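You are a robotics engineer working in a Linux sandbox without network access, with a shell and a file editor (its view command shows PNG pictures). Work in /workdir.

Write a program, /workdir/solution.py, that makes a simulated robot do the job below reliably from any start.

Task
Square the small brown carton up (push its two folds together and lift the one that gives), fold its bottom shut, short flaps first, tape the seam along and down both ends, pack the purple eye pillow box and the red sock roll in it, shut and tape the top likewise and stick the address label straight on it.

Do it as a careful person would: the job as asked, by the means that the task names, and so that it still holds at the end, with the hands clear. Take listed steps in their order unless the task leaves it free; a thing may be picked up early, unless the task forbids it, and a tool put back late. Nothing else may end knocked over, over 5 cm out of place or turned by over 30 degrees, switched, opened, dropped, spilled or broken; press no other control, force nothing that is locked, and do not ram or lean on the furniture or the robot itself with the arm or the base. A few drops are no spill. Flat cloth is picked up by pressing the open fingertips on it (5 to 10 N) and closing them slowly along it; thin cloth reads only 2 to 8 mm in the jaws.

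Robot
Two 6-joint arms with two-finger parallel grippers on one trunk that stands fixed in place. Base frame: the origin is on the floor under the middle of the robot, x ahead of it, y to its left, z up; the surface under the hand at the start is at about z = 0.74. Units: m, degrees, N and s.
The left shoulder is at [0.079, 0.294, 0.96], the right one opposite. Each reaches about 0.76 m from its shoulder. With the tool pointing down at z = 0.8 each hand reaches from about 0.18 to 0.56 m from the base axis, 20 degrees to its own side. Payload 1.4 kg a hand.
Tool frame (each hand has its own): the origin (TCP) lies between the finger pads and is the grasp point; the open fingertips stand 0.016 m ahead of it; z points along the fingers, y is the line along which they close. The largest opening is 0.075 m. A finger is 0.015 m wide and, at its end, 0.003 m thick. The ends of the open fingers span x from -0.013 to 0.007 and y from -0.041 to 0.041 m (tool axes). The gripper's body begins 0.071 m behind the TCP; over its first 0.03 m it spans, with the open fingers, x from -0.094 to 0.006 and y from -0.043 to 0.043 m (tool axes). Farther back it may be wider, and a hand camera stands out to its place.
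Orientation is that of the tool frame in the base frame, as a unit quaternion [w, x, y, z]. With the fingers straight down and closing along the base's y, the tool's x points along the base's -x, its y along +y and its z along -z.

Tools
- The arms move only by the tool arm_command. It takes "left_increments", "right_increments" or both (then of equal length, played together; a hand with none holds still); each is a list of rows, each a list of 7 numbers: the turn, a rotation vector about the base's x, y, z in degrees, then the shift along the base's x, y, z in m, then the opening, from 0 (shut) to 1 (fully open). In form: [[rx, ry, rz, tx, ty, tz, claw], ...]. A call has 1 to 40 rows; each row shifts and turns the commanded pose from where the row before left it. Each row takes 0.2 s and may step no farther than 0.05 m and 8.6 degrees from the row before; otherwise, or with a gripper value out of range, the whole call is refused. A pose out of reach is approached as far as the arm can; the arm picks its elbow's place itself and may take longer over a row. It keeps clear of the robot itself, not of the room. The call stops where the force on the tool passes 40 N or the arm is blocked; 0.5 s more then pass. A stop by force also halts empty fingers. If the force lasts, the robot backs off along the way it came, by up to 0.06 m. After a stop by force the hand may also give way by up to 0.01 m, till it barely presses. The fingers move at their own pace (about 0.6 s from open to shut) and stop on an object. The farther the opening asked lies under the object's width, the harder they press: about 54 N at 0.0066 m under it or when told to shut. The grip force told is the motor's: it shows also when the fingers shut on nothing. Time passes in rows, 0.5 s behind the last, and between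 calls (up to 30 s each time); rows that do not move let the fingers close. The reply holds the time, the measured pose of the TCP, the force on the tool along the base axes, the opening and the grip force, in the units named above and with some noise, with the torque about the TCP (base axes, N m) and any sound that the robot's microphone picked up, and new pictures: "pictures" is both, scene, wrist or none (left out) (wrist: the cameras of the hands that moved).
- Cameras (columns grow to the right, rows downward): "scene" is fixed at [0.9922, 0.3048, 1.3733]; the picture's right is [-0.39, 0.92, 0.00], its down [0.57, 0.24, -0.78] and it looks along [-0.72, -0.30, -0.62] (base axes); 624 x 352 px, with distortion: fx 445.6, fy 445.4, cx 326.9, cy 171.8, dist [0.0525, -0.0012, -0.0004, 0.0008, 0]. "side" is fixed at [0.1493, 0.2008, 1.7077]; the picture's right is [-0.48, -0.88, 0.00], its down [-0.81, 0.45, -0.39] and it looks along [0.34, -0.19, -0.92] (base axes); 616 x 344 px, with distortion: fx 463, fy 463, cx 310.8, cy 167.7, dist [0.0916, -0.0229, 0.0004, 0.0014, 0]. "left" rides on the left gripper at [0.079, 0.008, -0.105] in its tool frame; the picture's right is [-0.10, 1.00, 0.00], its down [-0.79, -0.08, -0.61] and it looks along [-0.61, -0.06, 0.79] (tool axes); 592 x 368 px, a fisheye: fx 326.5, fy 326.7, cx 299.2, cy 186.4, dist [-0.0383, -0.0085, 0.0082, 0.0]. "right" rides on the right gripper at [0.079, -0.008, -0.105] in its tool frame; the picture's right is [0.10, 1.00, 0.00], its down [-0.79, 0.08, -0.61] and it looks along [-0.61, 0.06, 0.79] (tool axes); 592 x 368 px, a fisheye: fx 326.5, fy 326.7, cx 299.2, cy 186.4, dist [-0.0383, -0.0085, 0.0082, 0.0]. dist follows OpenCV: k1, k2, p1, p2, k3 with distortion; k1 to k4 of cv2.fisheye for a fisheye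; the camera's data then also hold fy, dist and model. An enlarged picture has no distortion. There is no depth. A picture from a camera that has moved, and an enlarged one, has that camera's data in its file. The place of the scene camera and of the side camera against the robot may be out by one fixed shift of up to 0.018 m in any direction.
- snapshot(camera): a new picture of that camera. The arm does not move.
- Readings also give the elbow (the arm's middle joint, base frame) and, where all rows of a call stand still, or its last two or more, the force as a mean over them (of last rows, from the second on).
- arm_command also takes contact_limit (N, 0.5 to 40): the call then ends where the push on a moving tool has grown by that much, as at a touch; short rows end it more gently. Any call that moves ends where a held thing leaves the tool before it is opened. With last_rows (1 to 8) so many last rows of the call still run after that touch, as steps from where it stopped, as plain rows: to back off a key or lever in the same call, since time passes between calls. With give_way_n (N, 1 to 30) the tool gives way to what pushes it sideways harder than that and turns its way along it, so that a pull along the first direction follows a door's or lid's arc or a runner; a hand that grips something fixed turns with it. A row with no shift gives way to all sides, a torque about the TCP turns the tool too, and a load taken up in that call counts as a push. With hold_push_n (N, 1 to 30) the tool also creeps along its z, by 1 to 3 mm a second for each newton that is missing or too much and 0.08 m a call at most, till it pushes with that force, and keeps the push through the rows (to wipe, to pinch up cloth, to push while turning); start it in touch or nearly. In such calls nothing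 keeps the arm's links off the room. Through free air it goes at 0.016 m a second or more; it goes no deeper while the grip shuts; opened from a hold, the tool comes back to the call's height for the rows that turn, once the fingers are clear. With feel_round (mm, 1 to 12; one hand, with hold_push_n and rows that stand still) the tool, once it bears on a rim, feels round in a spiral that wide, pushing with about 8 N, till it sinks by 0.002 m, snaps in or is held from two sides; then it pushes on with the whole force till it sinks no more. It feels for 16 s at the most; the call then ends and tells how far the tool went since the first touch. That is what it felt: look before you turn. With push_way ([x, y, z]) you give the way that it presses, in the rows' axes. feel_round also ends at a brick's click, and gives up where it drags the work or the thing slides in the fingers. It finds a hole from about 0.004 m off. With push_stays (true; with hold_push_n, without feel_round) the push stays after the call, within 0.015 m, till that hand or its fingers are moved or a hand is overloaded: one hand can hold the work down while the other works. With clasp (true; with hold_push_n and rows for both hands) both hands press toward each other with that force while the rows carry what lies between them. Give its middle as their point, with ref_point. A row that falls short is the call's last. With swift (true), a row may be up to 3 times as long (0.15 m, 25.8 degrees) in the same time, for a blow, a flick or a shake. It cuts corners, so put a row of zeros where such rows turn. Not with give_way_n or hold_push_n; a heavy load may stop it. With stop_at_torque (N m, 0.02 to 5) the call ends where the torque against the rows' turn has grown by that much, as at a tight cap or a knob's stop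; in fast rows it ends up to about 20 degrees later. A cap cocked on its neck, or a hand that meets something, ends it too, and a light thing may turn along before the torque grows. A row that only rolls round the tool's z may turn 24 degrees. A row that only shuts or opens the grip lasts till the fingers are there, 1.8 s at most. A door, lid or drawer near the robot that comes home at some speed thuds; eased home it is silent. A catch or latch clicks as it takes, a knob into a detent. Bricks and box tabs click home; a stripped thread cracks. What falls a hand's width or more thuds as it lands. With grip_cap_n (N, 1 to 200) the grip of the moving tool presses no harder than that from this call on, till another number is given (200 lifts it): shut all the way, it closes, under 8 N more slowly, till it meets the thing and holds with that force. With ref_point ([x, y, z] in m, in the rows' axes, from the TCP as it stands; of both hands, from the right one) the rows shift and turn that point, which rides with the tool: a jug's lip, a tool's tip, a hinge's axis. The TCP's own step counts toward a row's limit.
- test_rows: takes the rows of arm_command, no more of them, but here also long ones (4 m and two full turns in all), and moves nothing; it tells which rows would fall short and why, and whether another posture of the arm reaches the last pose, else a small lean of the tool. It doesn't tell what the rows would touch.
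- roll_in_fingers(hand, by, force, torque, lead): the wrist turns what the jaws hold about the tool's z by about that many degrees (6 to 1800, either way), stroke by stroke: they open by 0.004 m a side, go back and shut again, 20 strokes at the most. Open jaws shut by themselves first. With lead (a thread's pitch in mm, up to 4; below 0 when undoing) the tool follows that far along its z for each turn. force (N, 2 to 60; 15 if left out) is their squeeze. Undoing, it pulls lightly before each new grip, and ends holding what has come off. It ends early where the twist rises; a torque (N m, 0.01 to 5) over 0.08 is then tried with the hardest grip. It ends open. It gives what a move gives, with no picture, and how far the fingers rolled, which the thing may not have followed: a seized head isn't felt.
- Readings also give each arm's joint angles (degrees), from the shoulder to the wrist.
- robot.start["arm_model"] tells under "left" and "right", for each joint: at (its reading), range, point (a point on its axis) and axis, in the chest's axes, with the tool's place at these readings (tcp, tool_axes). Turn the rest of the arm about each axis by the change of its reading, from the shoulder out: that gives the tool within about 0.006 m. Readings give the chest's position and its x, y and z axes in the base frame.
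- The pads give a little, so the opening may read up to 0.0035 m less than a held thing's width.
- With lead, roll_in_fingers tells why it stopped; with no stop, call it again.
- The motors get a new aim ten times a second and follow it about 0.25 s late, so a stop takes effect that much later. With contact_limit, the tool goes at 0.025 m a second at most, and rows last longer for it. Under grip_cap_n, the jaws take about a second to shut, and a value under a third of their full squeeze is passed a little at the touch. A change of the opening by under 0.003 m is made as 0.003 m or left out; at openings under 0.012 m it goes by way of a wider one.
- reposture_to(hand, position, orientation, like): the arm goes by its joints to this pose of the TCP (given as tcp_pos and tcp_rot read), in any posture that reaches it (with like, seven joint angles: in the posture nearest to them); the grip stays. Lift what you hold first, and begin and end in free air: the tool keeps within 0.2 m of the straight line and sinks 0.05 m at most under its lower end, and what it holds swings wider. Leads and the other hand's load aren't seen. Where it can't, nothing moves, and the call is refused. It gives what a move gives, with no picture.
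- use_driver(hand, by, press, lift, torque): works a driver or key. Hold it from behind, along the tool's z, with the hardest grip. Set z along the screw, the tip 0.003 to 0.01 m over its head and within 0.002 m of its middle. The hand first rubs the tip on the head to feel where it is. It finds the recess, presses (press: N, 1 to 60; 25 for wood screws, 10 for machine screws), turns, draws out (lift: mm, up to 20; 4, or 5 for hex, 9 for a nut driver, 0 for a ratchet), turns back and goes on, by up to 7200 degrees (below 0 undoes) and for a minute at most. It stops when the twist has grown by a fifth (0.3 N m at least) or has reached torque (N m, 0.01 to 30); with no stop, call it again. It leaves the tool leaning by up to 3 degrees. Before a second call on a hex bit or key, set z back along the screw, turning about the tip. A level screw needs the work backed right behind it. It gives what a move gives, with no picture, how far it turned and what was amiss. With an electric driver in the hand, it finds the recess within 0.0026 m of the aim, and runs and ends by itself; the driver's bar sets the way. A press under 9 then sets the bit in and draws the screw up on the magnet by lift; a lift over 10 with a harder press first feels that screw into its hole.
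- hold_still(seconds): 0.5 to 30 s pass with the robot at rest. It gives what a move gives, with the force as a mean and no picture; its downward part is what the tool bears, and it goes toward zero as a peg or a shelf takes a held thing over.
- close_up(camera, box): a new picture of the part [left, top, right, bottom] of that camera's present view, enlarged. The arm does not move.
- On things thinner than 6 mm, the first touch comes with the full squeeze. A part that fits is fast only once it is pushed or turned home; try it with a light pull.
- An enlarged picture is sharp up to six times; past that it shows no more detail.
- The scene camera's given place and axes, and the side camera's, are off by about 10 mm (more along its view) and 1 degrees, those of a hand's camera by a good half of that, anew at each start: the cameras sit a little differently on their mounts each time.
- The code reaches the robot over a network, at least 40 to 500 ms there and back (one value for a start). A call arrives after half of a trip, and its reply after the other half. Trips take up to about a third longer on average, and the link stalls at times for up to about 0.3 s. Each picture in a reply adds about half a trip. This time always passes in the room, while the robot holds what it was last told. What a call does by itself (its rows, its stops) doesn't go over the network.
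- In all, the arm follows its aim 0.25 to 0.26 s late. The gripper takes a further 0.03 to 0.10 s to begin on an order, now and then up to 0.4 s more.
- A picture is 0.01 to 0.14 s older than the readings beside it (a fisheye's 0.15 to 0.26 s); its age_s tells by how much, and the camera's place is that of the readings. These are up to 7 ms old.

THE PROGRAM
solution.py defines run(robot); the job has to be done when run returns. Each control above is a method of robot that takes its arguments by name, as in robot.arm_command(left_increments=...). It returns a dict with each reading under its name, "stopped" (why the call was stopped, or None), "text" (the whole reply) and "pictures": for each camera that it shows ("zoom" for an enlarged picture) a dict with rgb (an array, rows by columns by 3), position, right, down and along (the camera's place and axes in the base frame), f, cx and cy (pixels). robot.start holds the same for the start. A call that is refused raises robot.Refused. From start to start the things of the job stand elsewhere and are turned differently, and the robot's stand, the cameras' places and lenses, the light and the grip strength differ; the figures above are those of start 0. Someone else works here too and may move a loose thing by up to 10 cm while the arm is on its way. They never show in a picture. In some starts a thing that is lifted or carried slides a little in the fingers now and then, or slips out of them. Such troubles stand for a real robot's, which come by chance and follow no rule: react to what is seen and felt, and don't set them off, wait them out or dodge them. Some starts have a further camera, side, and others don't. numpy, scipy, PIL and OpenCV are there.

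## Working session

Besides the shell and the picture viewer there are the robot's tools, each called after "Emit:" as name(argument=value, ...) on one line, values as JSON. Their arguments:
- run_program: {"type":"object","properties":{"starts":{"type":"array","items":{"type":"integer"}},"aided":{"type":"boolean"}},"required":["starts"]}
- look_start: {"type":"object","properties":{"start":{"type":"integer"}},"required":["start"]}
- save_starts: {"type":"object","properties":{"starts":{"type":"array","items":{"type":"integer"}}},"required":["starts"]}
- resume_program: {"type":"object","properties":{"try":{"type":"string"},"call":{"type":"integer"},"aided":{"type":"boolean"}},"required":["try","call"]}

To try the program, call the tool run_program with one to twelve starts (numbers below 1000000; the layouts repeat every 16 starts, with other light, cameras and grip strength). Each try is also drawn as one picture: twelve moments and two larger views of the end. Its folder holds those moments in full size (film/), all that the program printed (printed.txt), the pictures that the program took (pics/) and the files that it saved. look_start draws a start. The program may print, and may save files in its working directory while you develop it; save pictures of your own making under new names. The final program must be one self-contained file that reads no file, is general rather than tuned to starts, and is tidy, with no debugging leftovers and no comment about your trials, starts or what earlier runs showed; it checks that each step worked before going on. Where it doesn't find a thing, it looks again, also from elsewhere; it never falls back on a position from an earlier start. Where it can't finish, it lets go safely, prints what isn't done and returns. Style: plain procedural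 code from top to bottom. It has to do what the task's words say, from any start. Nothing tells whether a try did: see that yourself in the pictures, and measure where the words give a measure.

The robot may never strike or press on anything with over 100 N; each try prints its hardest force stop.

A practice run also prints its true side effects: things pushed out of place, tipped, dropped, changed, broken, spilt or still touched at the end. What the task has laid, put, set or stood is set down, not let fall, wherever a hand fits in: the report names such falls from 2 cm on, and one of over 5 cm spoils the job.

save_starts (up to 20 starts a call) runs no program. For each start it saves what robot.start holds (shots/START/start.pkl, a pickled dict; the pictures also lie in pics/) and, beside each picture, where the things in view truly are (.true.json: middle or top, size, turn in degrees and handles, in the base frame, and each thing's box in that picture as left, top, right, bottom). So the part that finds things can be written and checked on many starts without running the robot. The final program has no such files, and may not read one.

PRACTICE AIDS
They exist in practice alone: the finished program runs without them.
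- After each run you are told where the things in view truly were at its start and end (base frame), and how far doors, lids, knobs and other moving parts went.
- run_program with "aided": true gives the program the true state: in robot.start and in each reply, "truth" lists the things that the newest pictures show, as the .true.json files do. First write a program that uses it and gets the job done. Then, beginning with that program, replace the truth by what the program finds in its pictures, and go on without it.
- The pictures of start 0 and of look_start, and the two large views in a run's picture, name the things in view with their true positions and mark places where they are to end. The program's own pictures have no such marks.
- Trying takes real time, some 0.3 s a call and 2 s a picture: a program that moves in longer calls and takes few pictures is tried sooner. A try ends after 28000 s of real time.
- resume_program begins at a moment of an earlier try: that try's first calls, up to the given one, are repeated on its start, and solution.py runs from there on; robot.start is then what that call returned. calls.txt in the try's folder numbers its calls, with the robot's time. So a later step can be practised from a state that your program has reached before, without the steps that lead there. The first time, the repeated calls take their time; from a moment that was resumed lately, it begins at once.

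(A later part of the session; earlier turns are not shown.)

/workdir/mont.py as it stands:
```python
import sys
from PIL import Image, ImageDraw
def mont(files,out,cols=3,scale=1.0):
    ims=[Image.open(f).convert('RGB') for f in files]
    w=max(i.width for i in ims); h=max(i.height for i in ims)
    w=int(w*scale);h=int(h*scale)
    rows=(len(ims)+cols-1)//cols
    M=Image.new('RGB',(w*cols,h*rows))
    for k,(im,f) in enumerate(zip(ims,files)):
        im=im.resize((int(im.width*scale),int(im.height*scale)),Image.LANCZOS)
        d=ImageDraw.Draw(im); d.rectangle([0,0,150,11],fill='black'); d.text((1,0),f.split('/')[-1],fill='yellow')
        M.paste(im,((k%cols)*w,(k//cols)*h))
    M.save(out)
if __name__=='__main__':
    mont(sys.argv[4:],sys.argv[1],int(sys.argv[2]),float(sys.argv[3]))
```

```bash
cd /workdir; ls runs/126_start191 runs/126_start176 | head -60; cat dev/e_cal.py; cat dev/i_job.py
```

```text
runs/126_start176:
back.pkl
box.pkl
calls.txt
clear.pkl
film
film.png
label.pkl
log.txt
pics
printed.txt
ready.pkl
shut1.pkl
shut2.pkl
sock.pkl
solution.py
stood.pkl
tape1.pkl
tape2.pkl
turned.pkl
v_c01.pkl
v_c02.pkl
v_c03.pkl
v_c04.pkl
v_c05.pkl
v_c06.pkl
v_c07.pkl
v_c08.pkl
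v_c09.pkl
v_c10.pkl
v_c11.pkl
v_c12.pkl
v_c13.pkl
v_c14.pkl
v_c15.pkl
v_c16.pkl
v_c17.pkl
v_c18.pkl
v_c19.pkl
v_c20.pkl
v_c21.pkl
v_c22.pkl
v_c23.pkl
v_h01gun.pkl
v_h02gun.pkl
v_h03gun.pkl
v_h04gun.pkl
v_h05box.pkl
v_h06box.pkl
v_h07box.pkl
v_h08box.pkl
v_h09sock.pkl
v_h10sock.pkl
v_h11sock.pkl
v_h12sock.pkl
v_h13gun.pkl
v_h14gun.pkl
v_h15label.pkl
v_h16label.pkl
v_h17gun.pkl


# ---------------------------------------------------------------- pictures, and what the arms truly do

USUAL = np.r_[0, 0.8, 0, 0, 0, 0, 0, -1, np.zeros(10)]
SPREAD = np.r_[1.5, 1.5, 1.5, 3.5, 2, 2, 0.5, 0.4, 0.5, 10, 6, 6, 0.5, 0.5, 0.5, 5, 5, 15]
FINGERTIPS = np.array([(0.0054, -0.0397, 0.0142), (0.0054, 0.0397, 0.0142)])


def mount(hand, errors):
    """The hand camera's pose in the tool frame."""
    s = SIGN[hand]
    u, _, v = np.linalg.svd([[-0.0975 * s, -0.7868, -0.6094], [0.9952, -0.0773 * s, -0.0593 * s], [0, -0.6122, 0.7907]])
    return pose(u @ v, (0.079, 0.0078 * s, -0.105)) @ pose(rot(np.radians(errors[12:15])), errors[15:] / 1000)


def box_corners(slab):
    return apply(slab[0], np.array([(x, y, z) for x in (-1, 1) for y in (-1, 1) for z in (-1, 1)]) * slab[1])


def make_view(hand, pic, widths, other):
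    """A hand camera's picture with its true pose, how much each pixel looks like card, and what the arms hide."""
    rgb = pic["rgb"]
    q = joints_for(hand, camera_pose(pic) @ inv(mount(hand, np.zeros(18))))[0]
    T = true_links(hand, q)[-1]
    C = T @ mount(hand, S["errors"][hand])
    smooth = cv2.GaussianBlur(rgb, (0, 0), 1)
    view = dict(widths=widths, other=other, hand=hand, pic=pic, q=q, T=T, C=C, tint=tint(smooth), tone=np.log(rgb.astype(np.float32) + 25))
    parts = [apply(T, p) for p in gripper_parts(widths[hand])[:5]]
    parts += [apply(other[6], p) for p in gripper_parts(widths[OTHER[hand]])]
    parts += [box_corners((other[3] @ pose(np.eye(3), (0.04, 0, 0.02)), vec(0.075, 0.04, 0.06))),
              box_corners((other[2] @ pose(np.eye(3), (0.12, 0, 0.05)), vec(0.16, 0.04, 0.045)))]
    view["arms"] = hull_mask(pic, C, parts)
    view["hidden"] = grow(view["arms"], 20).astype(np.float32)
    if hand in S["brown"]:
        rate_card(view)
    return view


def rate_card(view):
    off = (view["tint"] - S["brown"][view["hand"]]) / (0.085, 0.13)
    view["like"] = np.exp(-0.5 * (off ** 2).sum(2)).astype(np.float32)
    grey = (view["like"] < 0.1) & (off[..., 0] > -5.5) & (off[..., 0] < 0) & (view["pic"]["rgb"].max(2) < 125)
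    slack = 8 if S["errors"][view["hand"]][15:].any() else 22
    view["hidden"] = grow(grow(view["arms"], slack) & grey | (cv2.erode(view["arms"], np.ones((2 * slack, 2 * slack))) > 0), 3).astype(np.float32)


def look(hand):
    pic = S["robot"].snapshot(camera=hand)["pictures"][hand]
    other = true_links(OTHER[hand], read_joints(S["reply"], OTHER[hand]))
    return make_view(hand, pic, {h: S["reply"][h + "_grip_width"] for h in SIGN}, other)


def look_with_shut_fingers(hand):
    move({}, {hand: 0.0}, wait=2)
    view = look(hand)
    move({}, {hand: 1.0})
    S["looking"].add(hand)
    return view


def watch(hand, target, far, steep=55, turned=0):
    """Takes a picture of the target from about this far, this steeply, and this far round from the arm's own side."""
    toward = math.degrees(math.atan2(target[1] - 0.3 * SIGN[hand], target[0] - 0.06))
    claw, S["claw"][hand] = S["claw"][hand], 1.0
    options = []
    for d, rise, swing, roll in itertools.product((0, -0.04, 0.04, 0.08), (0, -10, 10, -20, -30), (0, -20, 20, -40, 40), (0, -25, 25)):
        ahead = turn(EZ, toward + turned + swing) @ EX
        z = turn(np.cross(EZ, ahead), steep + rise) @ ahead
        C = pose(turn(z, roll) @ aim(z, np.cross(EZ, ahead)) @ turn(EX, -13), np.asarray(target) - (far + d) * z)
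        options.append((abs(d) * 4 + abs(rise) / 60 + abs(swing) / 100 + abs(roll) / 150, C @ inv(mount(hand, S["errors"][hand]))))
    best = (-1, None)
    for cost, T in sorted(options, key=lambda o: o[0]):
        q, margin = joints(hand, T)
        if min(1, (margin - 4) / 10) - cost > best[0]:
            rating = min(1, (margin - 4) / 10, (clearance(hand, q) - 0.015) / 0.025)
            best = max(best, (rating - cost if rating > 0 else -1, T), key=lambda b: b[0])
    S["claw"][hand] = claw
    if best[1] is None:
        raise Trouble(f"the {hand} hand finds no place to look from")
    travel(hand, best[1], 1.0)
    S["looking"].add(hand)
    return look(hand)


def level_map(view, image, z):
    """The picture laid on a level plane, on a grid that starts at (0.1, -0.8); and where it shows anything."""
    x, y = np.meshgrid(np.arange(0.1, 0.9, CELL), np.arange(-0.8, 0.8, CELL), indexing="ij")
    points = np.stack([x, y, np.full_like(x, z)], -1)
    at = project(view["pic"], view["C"], points)
    shown = (at > 1).all(2) & (at < np.array(image.shape[1::-1]) - 2).all(2) & (sample(view["hidden"], at) < 0.5)
    return sample(image.astype(np.float32), at), shown


def best_rectangle(score, size, yaws, rim=0.03):
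    """Middle and turn of the rectangle that has the most score within and the least round it."""
    n = int((math.hypot(*size) / 2 + rim) / CELL) + 1
    x, y = np.meshgrid(*[np.arange(-n, n + 1) * CELL] * 2, indexing="ij")
    best = (-np.inf,)
    for yaw in yaws:
        c, s = math.cos(math.radians(yaw)), math.sin(math.radians(yaw))
        out = np.maximum(np.abs(c * x + s * y) - size[0] / 2, np.abs(c * y - s * x) - size[1] / 2)
        kernel = ((out < 0) * 2.0 - (out < rim)) / (out < 0).sum()
        total = cv2.filter2D(score.astype(np.float32), -1, kernel.astype(np.float32), borderType=cv2.BORDER_CONSTANT)
        i, j = np.unravel_index(total.argmax(), total.shape)
        best = max(best, (total[i, j], 0.1 + i * CELL, -0.8 + j * CELL, yaw))
    return best


def flat_pose(x, y, yaw):
    """The frame of the flat carton whose outline has its middle at x, y."""
    R = turn(EZ, yaw) @ np.column_stack([EY, EZ, EX])
    return pose(R, vec(x, y, TABLE + BOARD + WIDTH / 2) + R[:, 0] * WIDTH / 2)


def green_of(view):
    t = view["tint"]
    return (t[..., 0] < S["brown"].get(view["hand"], (0.3,))[0] - 0.55) & (t[..., 1] < 0.05) & (view["pic"]["rgb"][..., 1] > 35)


def find_flat_carton(views):
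    """Learns the card's colour from what lies on the green mat, and finds the flat carton roughly."""
    total, count = 0, 0
    for view in views:
        green, shown = level_map(view, green_of(view), TABLE)
        green = cv2.morphologyEx(((green > 0.5) & shown).astype(np.uint8), cv2.MORPH_OPEN, np.ones((2, 2)))
        green[:25], green[160:], green[:, :110], green[:, 300:] = 0, 0, 0, 0
        if green.sum() < 300:
            continue
        within = cv2.fillConvexPoly(np.zeros_like(green), cv2.convexHull(cv2.findNonZero(green)), 1) > 0
        colour = level_map(view, view["tint"], TABLE)[0][within & shown & ~grow(green, 3)]
        S["brown"][view["hand"]] = np.median(colour[colour[:, 0] - colour[:, 1] > np.median(colour[:, 0] - colour[:, 1]) - 0.05], 0)
        rate_card(view)
        like, shown = level_map(view, view["like"] * (view["like"] > 0.4), TABLE + 0.01)
        total = total + np.where(grow(within, 16), like - 0.3, -0.1) * shown
        count = count + shown
    if len(S["brown"]) < 2:
        return None
    found = best_rectangle(total / np.maximum(count, 1), (HEIGHT + 2 * FLAP, LENGTH + WIDTH), range(-45, 46, 3))
    return found[1:] if found[0] > 0.25 else None


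def find_mat(views):
    """The middle of the green mat that the work is done on."""
    total, count = 0, 0
    for view in views:
        green, shown = level_map(view, green_of(view), TABLE)
        shown &= level_map(view, view["like"], TABLE)[0] < 0.3
        total, count = total + (green - 0.4) * shown, count + shown
    return vec(*best_rectangle(total / np.maximum(count, 1), (0.32, 0.44), [0], 0.02)[1:3])


def see_fingertips(hand, views):
    """The open fingertips' pixels, from the mean of pictures with changing backgrounds."""
    mean = np.mean([v["pic"]["rgb"][..., :2].mean(2) for v in views], 0).astype(np.float32)
    tips = []
    for u, v in project(views[0]["pic"], mount(hand, np.zeros(18)), FINGERTIPS).astype(int):
        window = mean[v - 55:v + 65, u - 55:u + 55]
        limit = (np.percentile(window[-25:], 15) + np.median(window[:55])) / 2
        dark = (cv2.resize(window, None, fx=4, fy=4, interpolation=cv2.INTER_CUBIC) < limit).astype(np.uint8)
        _, labels, boxes, _ = cv2.connectedComponentsWithStats(cv2.morphologyEx(dark, cv2.MORPH_OPEN, np.ones((5, 5))))
        k = np.bincount(labels[-1][labels[-1] > 0]).argmax()
        top = boxes[k, 1]
        tips.append((u - 55.5 + (np.flatnonzero(labels[top + 6] == k).mean() + 0.5) / 4, v - 55.5 + top / 4))
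    return np.array(tips)


def camera_on(view, slabs, reaches):
    """Where the camera must be for the slabs to lie on the picture, and how firmly that is known."""
    def camera(x):
        return view["C"] @ pose(rot(x[:3]), x[3:])
    x, share = fit_edges([view], lambda x: (slabs, [camera(x)]), np.zeros(6), [0.06] * 3 + [0.015] * 3, reaches)
    C = camera(x)
    edges = find_edges(view, C, slabs, 3)
    if share < 0.5:
        return None
    edges = {k: v[(edges["weight"] > 0) & (np.abs(edges["offset"]) < 1.5)] for k, v in edges.items()}
    r = edge_misses(view, C, slabs, edges)
    J = np.column_stack([(edge_misses(view, C @ pose(rot(d[:3]), d[3:]), slabs, edges) - r) / 1e-5 for d in np.eye(6) * 1e-5])
    doubt = np.linalg.inv(J.T @ J / 8 + np.eye(6)) + np.diag([0.002] * 3 + [0.0007] * 3) ** 2
    return C, np.linalg.cholesky(np.linalg.inv(doubt)).T


def solve_errors(views, tips, place):
    """Fits both arms' errors and the flat carton's place to the cameras' poses against the carton."""
    views, doubt = [v for v in views if v.get("against")], (0.03, 0.03, 5)

    def misses(x):
        errors = {"left": USUAL + x[:18] * SPREAD, "right": USUAL + x[18:36] * SPREAD}
        carton = flat_pose(*(place + x[36:] * doubt))
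        out = [x]
        for v in views:
            e = errors[v["hand"]]
            E = inv(carton @ v["against"][0]) @ true_links(v["hand"], v["q"], e)[-1] @ mount(v["hand"], e)
            r = v["against"][1] @ np.r_[unrot(E[:3, :3]), E[:3, 3]]
            out.append(r / (1 + r @ r / 30) ** 0.25)
        for h, (pic, pixels) in tips.items():
            out.append((project(pic, mount(h, errors[h]), FINGERTIPS) - pixels).ravel() / 0.7)
        return np.concatenate(out)
    x = least_squares(misses, np.zeros(39), ftol=1e-4).x
    S["errors"] = {"left": USUAL + x[:18] * SPREAD, "right": USUAL + x[18:36] * SPREAD}
    S["goal"] = {h: true_links(h, joints_for(h, S["told"][h])[0] - S["lead"][h] - STICK * S["drag"][h])[-1] for h in SIGN}
    return place + x[36:] * doubt


def viewpoints(hand, target, count, chance):
    """Tool poses in widely differing postures whose camera has the target in the upper middle of its picture."""
    found = []
    while len(found) < 60:
        q = chance.uniform((-15, -25, 35, 0, 35, -105), (70, 65, 150, 82, 145, 105))
        T = links(hand, q)[-1]
        d = apply(inv(T @ mount(hand, np.zeros(18))), target)
        far = np.linalg.norm(d)
        if (0.29 < far < 0.42 and abs(d[0]) < 0.2 * far and -0.33 * far < d[1] < -0.12 * far and d[2] > 0
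                and T[2, 3] > 0.88 and SIGN[hand] * T[1, 3] > -0.12 and clearance(hand, q) > 0.04):
            found.append(q)
    chosen = [joints(hand, S["goal"][hand])[0]]
    for _ in range(count):
        chosen.append(max(found, key=lambda q: min(np.linalg.norm((q - c) * (1, 1, 1, 1, 1, 0.4)) for c in chosen)))
    order = [chosen.pop(0)]
    while chosen:
        order.append(chosen.pop(int(np.argmin([np.abs((q - order[-1]) * (1, 1, 1, 1, 1, 0.6)).max() for q in chosen]))))
    return order[1:]


def rest_pose(hand):
    return links(hand, vec(-25, -25, 125, 55, 90, 0))[-1]


def calibrate():
    """Looks at the flat carton from many postures to learn each arm's errors, and notes the carton and the mat."""
    S["things"]["leaflet"] = [(pose(turn(EY, 18), (0.645, 0.02, 0.87)), vec(0.04, 0.35, 0.15))]
    S["things"]["clutter"] = [(pose(np.eye(3), (0.5, 0, TABLE)), vec(0.3, 0.8, 0.08))]
    for q in ((25, -20, 110, 70, 95, 25), (32, -28, 118, 74, 95, 32), (18, -10, 105, 72, 95, 18)):
        for hand in SIGN:
            travel(hand, links(hand, vec(*q))[-1], 1.0)
        views = [look(hand) for hand in SIGN]
        place = find_flat_carton(views)
        if place is not None:
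            break
    else:
        raise Trouble("the flat carton is not to be seen")
    place, chance, tips = np.array(place), np.random.default_rng(1), {}

    def measure(view, reaches):
        carton = flat_pose(*place)
        view["C"] = true_links(view["hand"], view["q"])[-1] @ mount(view["hand"], S["errors"][view["hand"]])
        seen = camera_on(view, carton_slabs(carton, 2, [0] * 8), reaches)
        view["against"] = seen and (inv(carton) @ seen[0], seen[1])

    for view in views:
        measure(view, (48, 36, 24, 16, 10, 6, 4, 3))
    for hand in SIGN:
        travel(OTHER[hand], rest_pose(OTHER[hand]))
        for k, q in enumerate(viewpoints(hand, vec(*place[:2], TABLE), 7, chance)):
            if k in (0, 2, 4):
                place = solve_errors(views, tips, place)
            travel(hand, true_links(hand, q)[-1])
            views.append(look(hand))
            measure(views[-1], (40, 28, 16, 10, 6, 4, 3))
        own = [v for v in views if v["hand"] == hand]
        tips[hand] = own[0]["pic"], see_fingertips(hand, own)
    place = solve_errors(views, tips, place)
    for view in views:
        measure(view, (10, 6, 4, 3))
    place = solve_errors(views, tips, place)
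    for view in views:
        view["C"] = true_links(view["hand"], view["q"])[-1] @ mount(view["hand"], S["errors"][view["hand"]])
    S["mat"] = find_mat(views)
    note_carton(flat_pose(*place), 2, np.zeros(8))
    if min(sum(bool(v["against"]) for v in views if v["hand"] == h) for h in SIGN) < 5:
        raise Trouble("the hands' cameras do not show the carton well enough")
    set_gauge(place)  # dev


# ---------------------------------------------------------------- the job

def plan_bench():
    """Chooses where the carton is squared, shut and packed: on the table, before the leaflet, and where the arms do best."""
    x, T = float(np.clip(S["mat"][0] - 0.08, 0.425, 0.465)), S["carton"]["T"]
    nearer = min(x, S["mat"][0] + 0.015)
    S["places"] = dict(standing=(nearer, -0.125, 42), bottom=(nearer, -0.135, 44), rolling=(nearer, -0.03, 0),
                       packing=(nearer, 0.01, 42), top=(x, -0.135, 43.5))
    here, best = (*middle()[:2], heading(T)), (-1, None)
    loose = {name: S["things"].pop(name) for name in ("gun", "sock", "box")}
    places = itertools.product(np.clip(S["mat"][0] + vec(-0.025, -0.005), 0.36, 0.48), (-0.05, -0.09, -0.13), (20, 10, 0))
    for place in [here] * int(here[1] < -0.02) + list(places):
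        cost = 0.1 * (place is not here) - place[1]
        if 0.55 - cost > best[0]:
            note_carton(flat_pose(*place), 90)
            rating = min(wall_way(S["carton"]["T"], hand, lean)[0] for hand, lean in (("left", 0.7), ("right", 1)))
            rating = min(rating, plan_stand_up([((42, nearer, -0.125), 0)])[0], 0.55)
            best = max(best, (rating - cost, place), key=lambda b: b[0])
    S["things"].update(loose)
    note_carton(T, 2)
    print("bench", round(best[0], 2), np.round(best[1], 3), best[1] is here)  # dev
    if best[1] is None:
        raise Trouble("there is no room to work on the carton")
    S["places"]["flat"] = best[1]


def room_needed():
    """Slabs round where the carton will stand and pass, and round the hands that will square it."""
    needed = [(on_table(*place), vec(0.08, 0.115, 0.25)) for name, place in S["places"].items() if name != "flat"]
    if S["carton"]["skew"] < 25:
        needed += [(T, vec(0.127, 0.185, 0.03)) for T in places_between(footing(), on_table(*S["places"]["flat"]))]
        claws = dict(S["claw"])
        S["claw"].update(left=0.0, right=0.0)
        for hand, lean, radius in (("left", 0.7, 0.012), ("right", 1, 0.166)):
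            balls = arm_at(hand, wall_way(flat_pose(*S["places"]["flat"]), hand, lean)[1](0, radius))
            needed += [(pose(np.eye(3), ball[:3]), np.full(3, 0.75 * ball[3])) for ball in balls]
        S["claw"] = claws
    return needed


def clear_bench(least=0.25):
    """Lays the gun ready for the grip that tapes, and moves what lies where the carton will be worked on."""
    for name in ("gun", "sock", "box"):
        if name in S["things"] and spot_rating(name, S["items"][name], room_needed()) < least:
            place = free_spot(name, room_needed())
            if place is not None:
                carry(name, place)


def prepare():
    calibrate()
    survey()
    S.setdefault("home", S["items"]["gun"])
    plan_bench()


def open_carton():
    """Squares the carton up and stands it with its bottom end upward."""
    see_carton()
    if S["carton"]["skew"] < 25:
        bring(*S["places"]["flat"], near=0.02, straight=4)
    if not stands():
        if abs(S["carton"]["skew"] - 90) > 6:
            square_up()
        stand_up(*S["places"]["standing"])


def put_gun_back():
    """Lays the gun where it was found, sliding the carton out of the way where need be."""
    def free():
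        others = [slab for name in ("sock", "box", "carton") for slab in S["things"].get(name, [])]
        return min(room(balls_at("gun", S["home"]), others) / 0.02, best_grip("gun", [S["home"]])[0] + 0.3)

    for _ in range(3):
        far, turned = gap(locate("gun"), S["home"])
        if far < 0.025 and turned < 15:
            return
        print("home free", round(free(), 2))  # dev
        if stands():
            bring(*S["places"]["packing"], near=0.04, straight=15, suits=lambda: free() > 0.4)
        if free() < 0:
            raise Trouble("something lies in the gun's place")
        carry("gun", S["home"])
    raise Trouble("the gun is not back in its place")


def withdraw():
    for hand in SIGN:
        travel(hand, rest_pose(hand))


def let_go():
    """Lifts both hands out of whatever they touch, sets down what they hold, and finds what they have lost."""
    relax(SIGN)
    S["goal"] = {hand: tool(hand) for hand in SIGN}
    for hand in SIGN:
        if not S["held"][hand] and S["load"][hand] is None and S["reply"][hand + "_grip_width"] < 0.06:
            move({}, {hand: S["reply"][hand + "_grip_width"] / 0.075 + 0.1}, wait=3, grip_cap_n=200)
        for back, up in ((0.015, 0.005), (0.015, 0.015)) + ((0, 0.025),) * 6:
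            T = raised(hand, backed(S["goal"][hand], back), up)
            if (tip(hand)[2] < (1.01 if "carton" not in S else carton_corners(S["carton"]["T"])[:, 2].max() + 0.08)
                    and joints(hand, T)[1] > 2 and clearance(hand, joints(hand, T)[0], ("carton", "table", *HANDS)) > -0.01):
                move({hand: T}, step=0.01)
    if "carton" in S and stands():
        S["things"]["carton"][12:] = [(shifted(seam(), FLAP / 2 * EZ), vec(LENGTH, WIDTH, FLAP) / 2)]
    for hand in SIGN:
        name = S["held"][hand] and S["held"][hand][0]
        if name and holds(name):
            put(name, S["items"][name])
        elif name:
            unload(hand)
            if name == "gun" or S["carton"]["T"][2, 2] < 0.5 or not lies_inside(name):
                search([name])
    withdraw()


STEPS = [("finding the things", prepare), ("making room", clear_bench), ("squaring the carton up", open_carton),
         ("folding the bottom shut", shut_end), ("taping the bottom", tape_end), ("turning the carton over", turn_over),
         ("packing the box", lambda: pack("box")), ("packing the sock roll", lambda: pack("sock")),
         ("folding the top shut", shut_end), ("taping the top", tape_end), ("sticking the label on", stick_label),
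         ("putting the gun back", put_gun_back)]


def attempt(step, tries):
    """Does a step, letting go and starting it anew where it goes wrong; returns what went wrong last, or None."""
    for k in range(tries):
        try:
            if k:
                let_go()
            return step()
        except (Trouble, S["robot"].Refused, ValueError, TypeError, IndexError) as trouble:
            why = str(trouble)
            tell_trouble(trouble)  # dev
    return why


def run(robot):
    begin(robot)
    for n, (_, step) in enumerate(STEPS):
        why = attempt(step, 5)
        if why:
            print(f"Not done, as {why}: {', '.join(what for what, _ in STEPS[n:])}.")
            if attempt(let_go, 2) is None and "home" in S:
                attempt(put_gun_back, 1)
            break
    if attempt(withdraw, 3):
        print("Not done: taking the hands away.")
```

```bash
cd /workdir; cat dev/dbg.py; cat dev/x50.py; cat runs/126_start191/log.txt | head -80
```

```text
# ---- development helpers
import pickle, time
from PIL import Image
np.set_printoptions(precision=4, suppress=True, linewidth=200)
def shot(name, cam, box=None):
    r = S['robot'].snapshot(camera=cam) if box is None else S['robot'].close_up(camera=cam, box=[int(b) for b in box])
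    p = dict(list(r['pictures'].values())[0])
    Image.fromarray(p['rgb']).save(f'z_{name}.png')
    S['truth'] = r.get('truth')
    pickle.dump(dict(pic=p, reply={k: v for k, v in S['reply'].items() if k != 'pictures'}, truth=r.get('truth')), open(f'z_{name}.pkl', 'wb'))
    return p
def cam0(cam):
    if 'cams' not in S: S['cams'] = {}
    if cam not in S['cams']:
        S['cams'][cam] = S['robot'].start.get('pictures', {}).get(cam) or S['robot'].snapshot(camera=cam)['pictures'][cam]
    return S['cams'][cam]
def zoom(name, cam, centre, half):
    p = cam0(cam); T = camera_pose(p)
    c = project(p, T, np.array(centre, float)); h = half * p['f'] / np.linalg.norm(np.array(centre) - T[:3, 3])
    H, W = p['rgb'].shape[:2]
    return shot(name, cam, [max(0, c[0] - h), max(0, c[1] - h), min(W, c[0] + h), min(H, c[1] + h)])
def truth(name):
    for t in S.get('truth') or []:
        if t['name'].endswith(name): return t
def angles():
    out = []
    for t in S.get('truth') or []:
        n = t['name'].replace('small brown carton', 'C')
        if 'now' in t: out.append(''.join(w[0] for w in n.split()[1:]) + '=%.0f' % t['now'])
        elif n == 'C': out.insert(0, 'C %s yaw %s tilt %s' % (t['centre'], t['yaw'], t['tilt']))
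    return ' '.join(out[:1] + sorted(out[1:]))
def say(tag, *hands):
    r = S['reply']
    for h in hands:
        M, G = tool(h), S['goal'][h]
        print(tag, h[0], 't', r['time'], 'p', M[:3, 3], 'err', ((M[:3, 3] - G[:3, 3]) * 1000).round(1), round(gap(M, G)[1], 1), 'F', r[h + '_wrist_force'], 'w', r[h + '_grip_width'], 'm %.0f' % joints(h, M)[1], (r['stopped'] or '')[:90])
def log(*a):
    with open('log.txt', 'a') as f: f.write(' '.join(str(x) for x in a) + '\n')
print = log if not globals().get('OFFLINE') else print

def true_place():
    S['truth'] = S['robot'].start['truth']
    b = truth('back wall'); c = truth('back top flap')['centre']; a = truth('left wall')['centre']
    d = np.array(a) - b['centre']; yaw = math.degrees(math.atan2(d[1], d[0])) - 90
    m = np.array(b['centre']) + unit(d * (1, 1, 0)) * 0.075
    return vec(m[0], m[1], yaw)
def save_state(name='state'):
    pickle.dump({k: v for k, v in S.items() if k not in ('robot', 'views', 'cams')} | {'reply': {k: v for k, v in S['reply'].items() if k != 'pictures'}}, open(name + '.pkl', 'wb'))

def load_state(robot, path):
    S.clear(); S.update(pickle.load(open('/workdir/runs/' + path + '.pkl', 'rb'))); S['robot'] = Seen(robot)
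    if 'left_tcp_pos' in robot.start: S['reply'] = robot.start
    S.setdefault('push', {h: (TIP, np.zeros(3)) for h in SIGN}); S.setdefault('weight', {h: (TIP, np.zeros(3)) for h in SIGN})
    S.setdefault('heard',[]); S.setdefault('looking',set()); S.setdefault('astray',set()); S.setdefault('held', {h: None for h in SIGN})
    if 'drag' not in S:
        S['drag'] = {}; S['lead'] = {}; S['told'] = {}; take_stock(SIGN)
def draw_fit(v, slabs, C=None, inner=True, name=None):
    C = v['C'] if C is None else C
    im = v['pic']['rgb'].copy(); hid = v['hidden'] > 0; im[hid] = im[hid] // 4 * 3 + np.uint8([0, 0, 50])
    e = find_edges(v, C, slabs, 3)
    if e:
        for f, n, o, w in zip(e['found'], e['normal'], e['offset'], e['weight']):
            u = f - n * o; cv2.circle(im, (int(round(u[0])), int(round(u[1]))), 1, (0, 255, 0) if w > 0 and abs(o) < 1.8 else (255, 0, 0), -1)
    if name: Image.fromarray(im).save(f'z_{name}.png')
    return im
def keep_view(name, hand):
    v = look(hand); Image.fromarray(v['pic']['rgb']).save(f'z_{name}.png')
    pickle.dump(dict(pic=dict(v['pic']), C=v['C'], T=v['T'], q=v['q'], hand=hand), open(f'z_{name}.pkl', 'wb')); return v
def keep_zoom(name, hand, centre, half, aspect=0.65):
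    p = cam0(hand); C = tool(hand) @ mount(hand, S['errors'][hand]); c = project(p, C, np.array(centre, float)); h = half * p['f'] / np.linalg.norm(centre - C[:3, 3])
    box = [int(x) for x in (max(0, c[0] - h), max(0, c[1] - h * aspect), min(591, c[0] + h), min(367, c[1] + h * aspect))]
    z = dict(list(S['robot'].close_up(camera=hand, box=box)['pictures'].values())[0]); Image.fromarray(z['rgb']).save(f'z_{name}.png')
    N = tool(hand) ; told = read_pose(S['reply'], hand) @ mount(hand, np.zeros(18))
    pickle.dump(dict(pic=z, C=C @ inv(told) @ camera_pose(z), T=N, hand=hand), open(f'z_{name}.pkl', 'wb'))
ROLLER_=vec(0.141,-0.0495,0)
NAMES=['front','left','back','right']
def true_carton(tr=None, quiet=True):
    """(T, skew, flaps) from the truth of the scene and side cameras."""
    if tr is None:
        tr = []
        for cam in ('scene', 'side'):
            try: tr += S['robot'].snapshot(camera=cam).get('truth') or []
            except Exception: pass
        S['truth'] = list({t['name']: t for t in tr}.values())
    d = {t['name'].replace('small brown carton ', ''): t for t in tr}
    old = S.get('carton') or dict(T=np.eye(4), skew=90, flaps=np.zeros(8))
    skew = d['left wall']['now'] if 'left wall' in d else 180 - d['back wall']['now'] if 'back wall' in d else old['skew']
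    flaps = np.array(old['flaps'], float); A, B = [], []
    names = [f'{n} {e} flap' for e in ('bottom', 'top') for n in NAMES]
    for k, n in enumerate(names):
        if n in d: flaps[k] = d[n]['now']
    sl = carton_slabs(np.eye(4), skew, flaps)
    for k, n in enumerate(names):
        if n in d:
            T, h = sl[4 + k]; A += [apply(T, (0, 0, -h[2])), T[:3, 3]]; B += [d[n]['pivot'], d[n]['centre']]
    for k, n in ((0, 'small brown carton'), (1, 'left wall'), (2, 'back wall'), (3, 'right wall')):
        if n in d: A.append(sl[k][0][:3, 3]); B.append(d[n]['centre'])
    A, B = np.array(A), np.array(B); u, _, v = np.linalg.svd((B - B.mean(0)).T @ (A - A.mean(0)))
    R = u @ np.diag([1, 1, np.linalg.det(u @ v)]) @ v; T = pose(R, B.mean(0) - R @ A.mean(0))
    if not quiet: print('fit', np.abs(apply(T, A) - B).max().round(4), len(A))
    return dict(T=T, skew=skew, flaps=flaps)
def tell(tag):
    c = true_carton(); T = c['T']
    print(tag, 't', S['reply']['time'], 'at', T[:3, 3].round(3), 'x', T[:3, 0].round(2), 'z', T[:3, 2].round(2), 'skew', round(c['skew'], 1), c['flaps'].round(0)); return c
def true_things():
    for t in S['truth']:
        for key, name in (('tape gun', 'gun'), ('sock roll', 'sock'), ('pillow box', 'box'), ('feeder', 'feeder')):
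            if t['name'].endswith(key):
                S['things'][name] = [(pose(turn(EZ, t['yaw']), t['centre']), np.array(t['size']) / 2)]
        if t['name'].endswith('address label') and t['centre'][2] < 0.82:
            S['things']['label'] = [(pose(turn(EZ, t['yaw']), t['centre']), vec(0.038, 0.057, 0.002))]
        if t['name'].endswith('leaflet'):
            S['things']['leaflet'] = [(pose(turn(EZ, t['yaw'] + 90) @ turn(EY, 20), vec(*t['centre']) + (-0.035, 0, 0)), vec(0.012, 0.21, 0.145))]
class Spy:
    def __init__(s, robot): s.r = robot; s.start = robot.start; s.Refused = getattr(robot, 'Refused', None); s.n = 0
    def __getattr__(s, k):
        f = getattr(s.r, k)
        def g(**a):
            out = f(**a); s.n += 1
            odd = [l for l in out['text'].split('\n') if l.strip() and not l.startswith(('time:', 'left_', 'right_', 'chest ', 'left joints', 'right joints', 'stops so far'))]
            odd = [l for l in odd if not re.match(r'heard: rip\W*$', l.strip())]
            if odd and k not in ('snapshot', 'close_up'): print('  !', s.n, out.get('time'), ' | '.join(odd)[:300])
            return out
        return g
def rel(tag):
    c=tell(tag); T=c['T']
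    for h in SIGN:
        M=inv(T)@tool(h); w=S['reply'][h+'_grip_width']/2
        print('    ',h[0],(apply(M,[(0.007,-w,0.015),(0.007,w,0.015)])*1000).round(0).astype(int).tolist(),'err',((tool(h)[:3,3]-S['goal'][h][:3,3])*1000).round(0),round(gap(tool(h),S['goal'][h])[1],1),'F',S['reply'][h+'_wrist_force'])
def know_carton():
    note_carton(**tell('see')); true_things()
def rel2(tag):
    c=true_carton(); T=c['T']; s=f"{tag} z {T[2,3]:.3f} pitch {math.degrees(math.asin(-T[2,2])):.0f} yaw {math.degrees(math.asin(-T[0,0])):.0f} roll {math.degrees(math.asin(T[2,0])):.0f} sk {c['skew']:.0f}"
    for h in SIGN:
        M=inv(T)@tool(h); w=S['reply'][h+'_grip_width']/2
        s+=f" {h[0]} {(apply(M,[(0.007,-w,0.015),(0.007,w,0.015)])*1000).round(0).astype(int).ravel()} ln{math.degrees(math.acos(abs(M[0,2]))):.0f} e{((tool(h)[:3,3]-S['goal'][h][:3,3])*1000).round(0).astype(int)} F{np.round(S['reply'][h+'_wrist_force']).astype(int)}"
    print(s); return T
def dev_leaflet(): S['things']['leaflet']=[(pose(turn(EY,20),(S['mat'][0]+0.245,S['mat'][1],0.87)),vec(0.012,0.3,0.145))]; S['things'].pop('clutter',None)
def trace(stage, aims):
    if S.get('quiet'): return
    c_=true_carton(); print(np.round(stage,3),c_['T'][:3,3].round(3),round(c_['skew']),c_['flaps'].round(0),[(S['lead'][h].round(0).astype(int).tolist(),((tool(h)[:3,3]-aims[h][0][:3,3])*1000).round(0).astype(int).tolist()) for h in aims])
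    if S.get('film'): zoom(S['film'],'scene',c_['T'][:3,3]+(0,0,0.08),0.14); S['film']+=1
def trace_gun(F,H,st):
    if S.get('quiet'): return
    G=inv(F)@tool('right')@inv(H); r=apply(G,ROLLER); T=S['carton']['T']; c=true_carton(); c['T']=gauge()@c['T']; t=truth('tape gun'); A=F[:3,:3]
    print(np.round(st,3),'roller',(r*1000).round(0),'g',round(math.degrees(math.atan2(-G[0,0],-G[2,0]))),'F',(np.array(S['reply']['right_wrist_force'])@A).round(0),'C',((c['T'][:3,3]-T[:3,3])@A*1000).round(0),c['flaps'][4*upper_end():][:4].round(0),'slip',t and ((apply(inv(F)@gauge(),t['centre'])-G[:3,3])*1000).round(0))
def true_gun():
    true_carton(); t=truth('tape gun') or dict(yaw=60,centre=(0.479,-0.463,0.769)); note_gun(pose(turn(EZ,t['yaw']),t['centre']))
def peek(h,target,eye,name=None):
    best=[]
    for roll in range(0,360,20):
        z=unit(target-eye); C=pose(turn(z,roll)@aim(z,EZ+0.01*EX)@turn(EX,-14),eye); T=C@inv(mount(h,S['errors'][h])); q,m=joints(h,T)
        if m>5: best.append((min(m/20,clearance(h,q)/0.03),roll,T))
    b=max(best); travel(h,b[2],1.0); shot(name or h,h)
def lab(tag,D):
    c=true_carton(); t=truth('address label')
    print(tag,t and ((apply(inv(D),t['centre'])*1000).round(),round((t['yaw']+90-math.degrees(math.atan2(D[1,0],D[0,0]))+180)%360-180,1),t['tilt'],t['foot_top_z']),[(apply(inv(D),apply(tool(h),(0,0,0.016)))*1000).round().tolist() for h in SIGN],'C',((c['T']-S['carton']['T'])[:3,3]*1000).round())
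def dump_views(name, views, **more):
    pickle.dump(dict(views=[dict(hand=v['hand'],pic=dict(v['pic']),widths=v['widths'],other=v['other']) for v in views],state={k: v for k, v in S.items() if k not in ('robot','views','cams','reply','snaps','fresh')},**more),open(f'v_{name}.pkl','wb'))
class Seen(Spy):
    def __getattr__(s,k):
        f=Spy.__getattr__(s,k)
        def g(**a):
            out=f(**a)
            for t in out.get('truth') or []: S.setdefault('known',{})[t['name']]=t
            if k=='snapshot': S['snaps']=S.get('snaps',[])[-1:]+[out.get('truth') or []]; S['fresh']={t['name']:t for l in S['snaps'] for t in l}
            return out
        return g

def known(name):
    for k,t in S.get('known',{}).items():
        if k.endswith(name): return t
def yaw_of(T): return math.degrees(math.atan2(T[1,0],T[0,0]))
def gauge(): return S.get('gauge',np.eye(4))
def set_gauge(a):
    if not known('back wall'): return
    b = known('back wall'); d = np.array(known('left wall')['centre']) - b['centre']; m = np.array(b['centre']) + unit(d * (1, 1, 0)) * 0.075
    S['gauge']=pose(turn(EZ,a[2]),(a[0],a[1],0))@inv(pose(turn(EZ,math.degrees(math.atan2(d[1], d[0])) - 90),(m[0],m[1],0)))
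    print('place',np.round(a,3),'gauge',(np.array(a[:2])-m[:2]).round(3),round(yaw_of(S['gauge']),1),'mat',S['mat'])
def tell_item(name):
    t=known(dict(gun='tape gun',sock='sock roll',box='pillow box',label='address label')[name]); T=S['items'][name]; s=f'{name} {T[:2,3].round(3)} {yaw_of(T):.0f} {S["why"]}'
    if t:
        E=inv(gauge()@pose(turn(EZ,t['yaw']+90*(name!='gun')),t['centre']))@T; s+=f" off {(E[:3,3]*1000).round().astype(int)} {(yaw_of(E)+90)%180-90:.1f} tilt {t['tilt']}"
    print(s)
def tell_carton(views, share, target):
    c=S['carton']; s=f"see t {S['reply']['time']:.0f} mid {middle().round(3)} hd {heading(c['T']):.1f} sk {c['skew']:.1f} sh {share:.2f} {c['flaps'][4*upper_end():][:4].astype(int)}"; true=None
    if S.get('fresh'):
        try:
            true=true_carton(list(S['fresh'].values())); E=gauge()@true['T']
            s+=f" | off {((middle()-np.mean([b[0][:3,3] for b in carton_slabs(E,true['skew'],true['flaps'])[:4]],0))*1000).round().astype(int)} {gap(c['T'],E)[1]:.1f} sk {true['skew']:.0f} {true['flaps'][4*upper_end():][:4].round().astype(int)}"
        except Exception as e: s+=' no truth'
    S['seen']=S.get('seen',0)+1; print(S['seen'],s); dump_views('c%02d'%S['seen'],views,true=true)

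import traceback
def stage(name, f):
    t=time.time(); f(); print('==',name,'t',round(S['reply']['time']),'real',round(time.time()-t),'call',S['robot'].n+S.get('n0',0)); save_state(name)
def guarded(f):
    def run(robot):
        try: f(robot)
        except Trouble as e: print('TROUBLE',e,[(x.name,x.lineno) for x in traceback.extract_tb(e.__traceback__)][2:]); save_state('trouble')
        except Exception as e: print('CRASH',repr(e),[(x.name,x.line) for x in traceback.extract_tb(e.__traceback__)][-2:])
    return run

def folds(tag):
    c=true_carton(); T=gauge()@c['T']; a=math.radians(c['skew']); lf=apply(T,(0.11,-0.075,0)); rf=apply(T,(-0.11-0.15*math.cos(a),-0.075+0.15*math.sin(a),0)); A=np.array([T[:3,0]*(1,1,0),EZ])
    print(tag,'sk',round(c['skew']),'lift',round(math.degrees(math.asin(-T[2,0]))),'lf',(lf*1000).round().astype(int)[1:],'L',(A@(tip('left')-lf)*1000).round().astype(int),'R',(A@(tip('right')-rf)*1000).round().astype(int),[(A@S['reply'][h+'_wrist_force']).round().astype(int).tolist() for h in SIGN])
def trace_pack(h,T):
    if not globals().get('TRACE'): return
    F=seam(); c=true_carton(); E=gauge()@c['T']; M=tool(h); name,K=S['held'][h]; t=truth(dict(sock='sock roll',box='pillow box')[name])
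    print('  aim',(apply(inv(F),T[:3,3])*1000).round(),'z',(F[:3,:3].T@T[:3,2]).round(2),'x',(F[:3,:3].T@T[:3,0]).round(2),'err',((M-T)[:3,3]@F[:3,:3]*1000).round(),round(gap(M,T)[1],1),'m',round(joints(h,T)[1]),'C',((E-S['carton']['T'])[:3,3]@F[:3,:3]*1000).round(),c['flaps'][4:].round(),'it',t and ((apply(gauge(),t['centre'])-(M@inv(K))[:3,3])@F[:3,:3]*1000).round())
    S['k']=S.get('k',0)+1
    if S['k']>2: zoom('d%d'%S['k'],'scene',F[:3,3]+(0,0,0.08),0.17)
def tell_shift(name,view,G,x):
    S['nh']=S.get('nh',0)+1; dump_views('h%02d%s'%(S['nh'],name),[view],G=G,item=name)
    t=[t for t in (S.get('snaps') or [[]])[-1] if t['name'].endswith(dict(gun='tape gun',sock='sock roll',box='pillow box',label='address label')[name])]
    print('   shift',S['nh'],name,(x*1000).round(),S['why'],t and (apply(inv(G)@gauge(),t[0]['centre'])*1000).round())
def tell_trouble(e):
    print('RETRY t',round(S['reply']['time']),'call',S['robot'].n+S.get('n0',0),e,[x.name for x in traceback.extract_tb(e.__traceback__)][3:])
    S['nt']=S.get('nt',0)+1; save_state('trouble%d'%S['nt']); print('== trouble%d'%S['nt'],S['robot'].n+S.get('n0',0))
    if globals().get('STOP') and S['nt']>=STOP: raise KeyError('stop')
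def trace_fold(st,hands):
    if not globals().get('TRACE'): return
    F=seam(); A=F[:3,:3]; T0=S['carton']['T']; c=true_carton(); E=gauge()@c['T']; Fn=E@inv(T0)@F
    print(st,'C',((Fn-F)[:3,3]@A*1000).round().astype(int),round(heading(E),1),c['flaps'][4*upper_end():][:4].round().astype(int),'' if upper_end() else c['flaps'][4::2].round().astype(int),round(math.degrees(math.asin(Fn[2,1]))),*[f"{h[0]} {(apply(inv(Fn)@tool(h),inner_finger(h))*1000).round().astype(int)} e{((tip(h)-apply(S['goal'][h],TIP))@A*1000).round().astype(int)}" for h in hands])

def site():
    import traceback
    st=[x for x in traceback.extract_stack() if x.name not in ('move','travel','settle','audit','site','follow','way','<lambda>')]
    return f"{st[-2].name}>{st[-1].name}:{st[-1].lineno}"
def audit(h,poses):
    m=[joints(h,T)[1] for T in poses[1:]]
    if min(m)<6 and not globals().get('OFFLINE'):
        with open('margins.txt','a') as f: f.write(f"{site()} {h} {m[-1]:.1f} {min(m):.1f} {S['reply']['time']:.0f}\n")
TAGS='ready clear stood shut1 tape1 turned box sock shut2 tape2 label back'.split()
RUN=None; LAST='back'; STOP=7; FROM=None
_run,_begin=run,begin
def staged(tag,step):
    def f():
        stage(tag,step)
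        if tag in ('tape1','tape2','label','sock'):
            Image.fromarray(np.hstack([v['pic']['rgb'] for v in S['views']]+([S['far']] if 'tape' in tag else []))).save(f'z_{tag}.png')
    return f
def begin(robot):
    if RUN:
        load_state(robot,RUN+'/'+STATE); S['n0']=N0; S['nt']=0; S.setdefault('home',S['items']['gun'])
        if STATE.startswith('trouble'): let_go()
    else: _begin(Seen(robot))
@guarded
def run(robot):
    first=TAGS.index(FROM) if FROM else TAGS.index(dict(long='shut1').get(STATE,STATE))+1 if RUN else 0
    STEPS[:]=[(what,staged(tag,step)) for tag,(what,step) in list(zip(TAGS,STEPS))[first:TAGS.index(LAST)+1]]
    _run(robot)
RETRY t 67 call 39 the hands' cameras do not show the carton well enough ['prepare', 'calibrate']
== trouble1 39
RETRY t 149 call 80 the hands' cameras do not show the carton well enough ['prepare', 'calibrate']
== trouble2 80
RETRY t 230 call 122 the hands' cameras do not show the carton well enough ['prepare', 'calibrate']
== trouble3 122
RETRY t 312 call 164 the hands' cameras do not show the carton well enough ['prepare', 'calibrate']
== trouble4 164
RETRY t 393 call 206 the hands' cameras do not show the carton well enough ['prepare', 'calibrate']
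== trouble5 206
Not done, as the hands' cameras do not show the carton well enough: finding the things, making room, squaring the carton up, folding the bottom shut, taping the bottom, turning the carton over, packing the box, packing the sock roll, folding the top shut, taping the top, sticking the label on, putting the gun back.
```

```bash
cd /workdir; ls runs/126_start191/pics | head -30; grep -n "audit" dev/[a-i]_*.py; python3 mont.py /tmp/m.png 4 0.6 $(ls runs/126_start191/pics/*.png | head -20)
```

```text
000_left.json
000_left.png
000_right.json
000_right.png
000_scene.json
000_scene.png
000_side.json
000_side.png
003_left.json
003_left.png
004_right.json
004_right.png
008_left.json
008_left.png
009_right.json
009_right.png
013_left.json
013_left.png
015_left.json
015_left.png
018_left.json
018_left.png
020_left.json
020_left.png
024_left.json
024_left.png
026_left.json
026_left.png
029_left.json
029_left.png
dev/b_move.py:129:        audit(h, poses)  # dev
```

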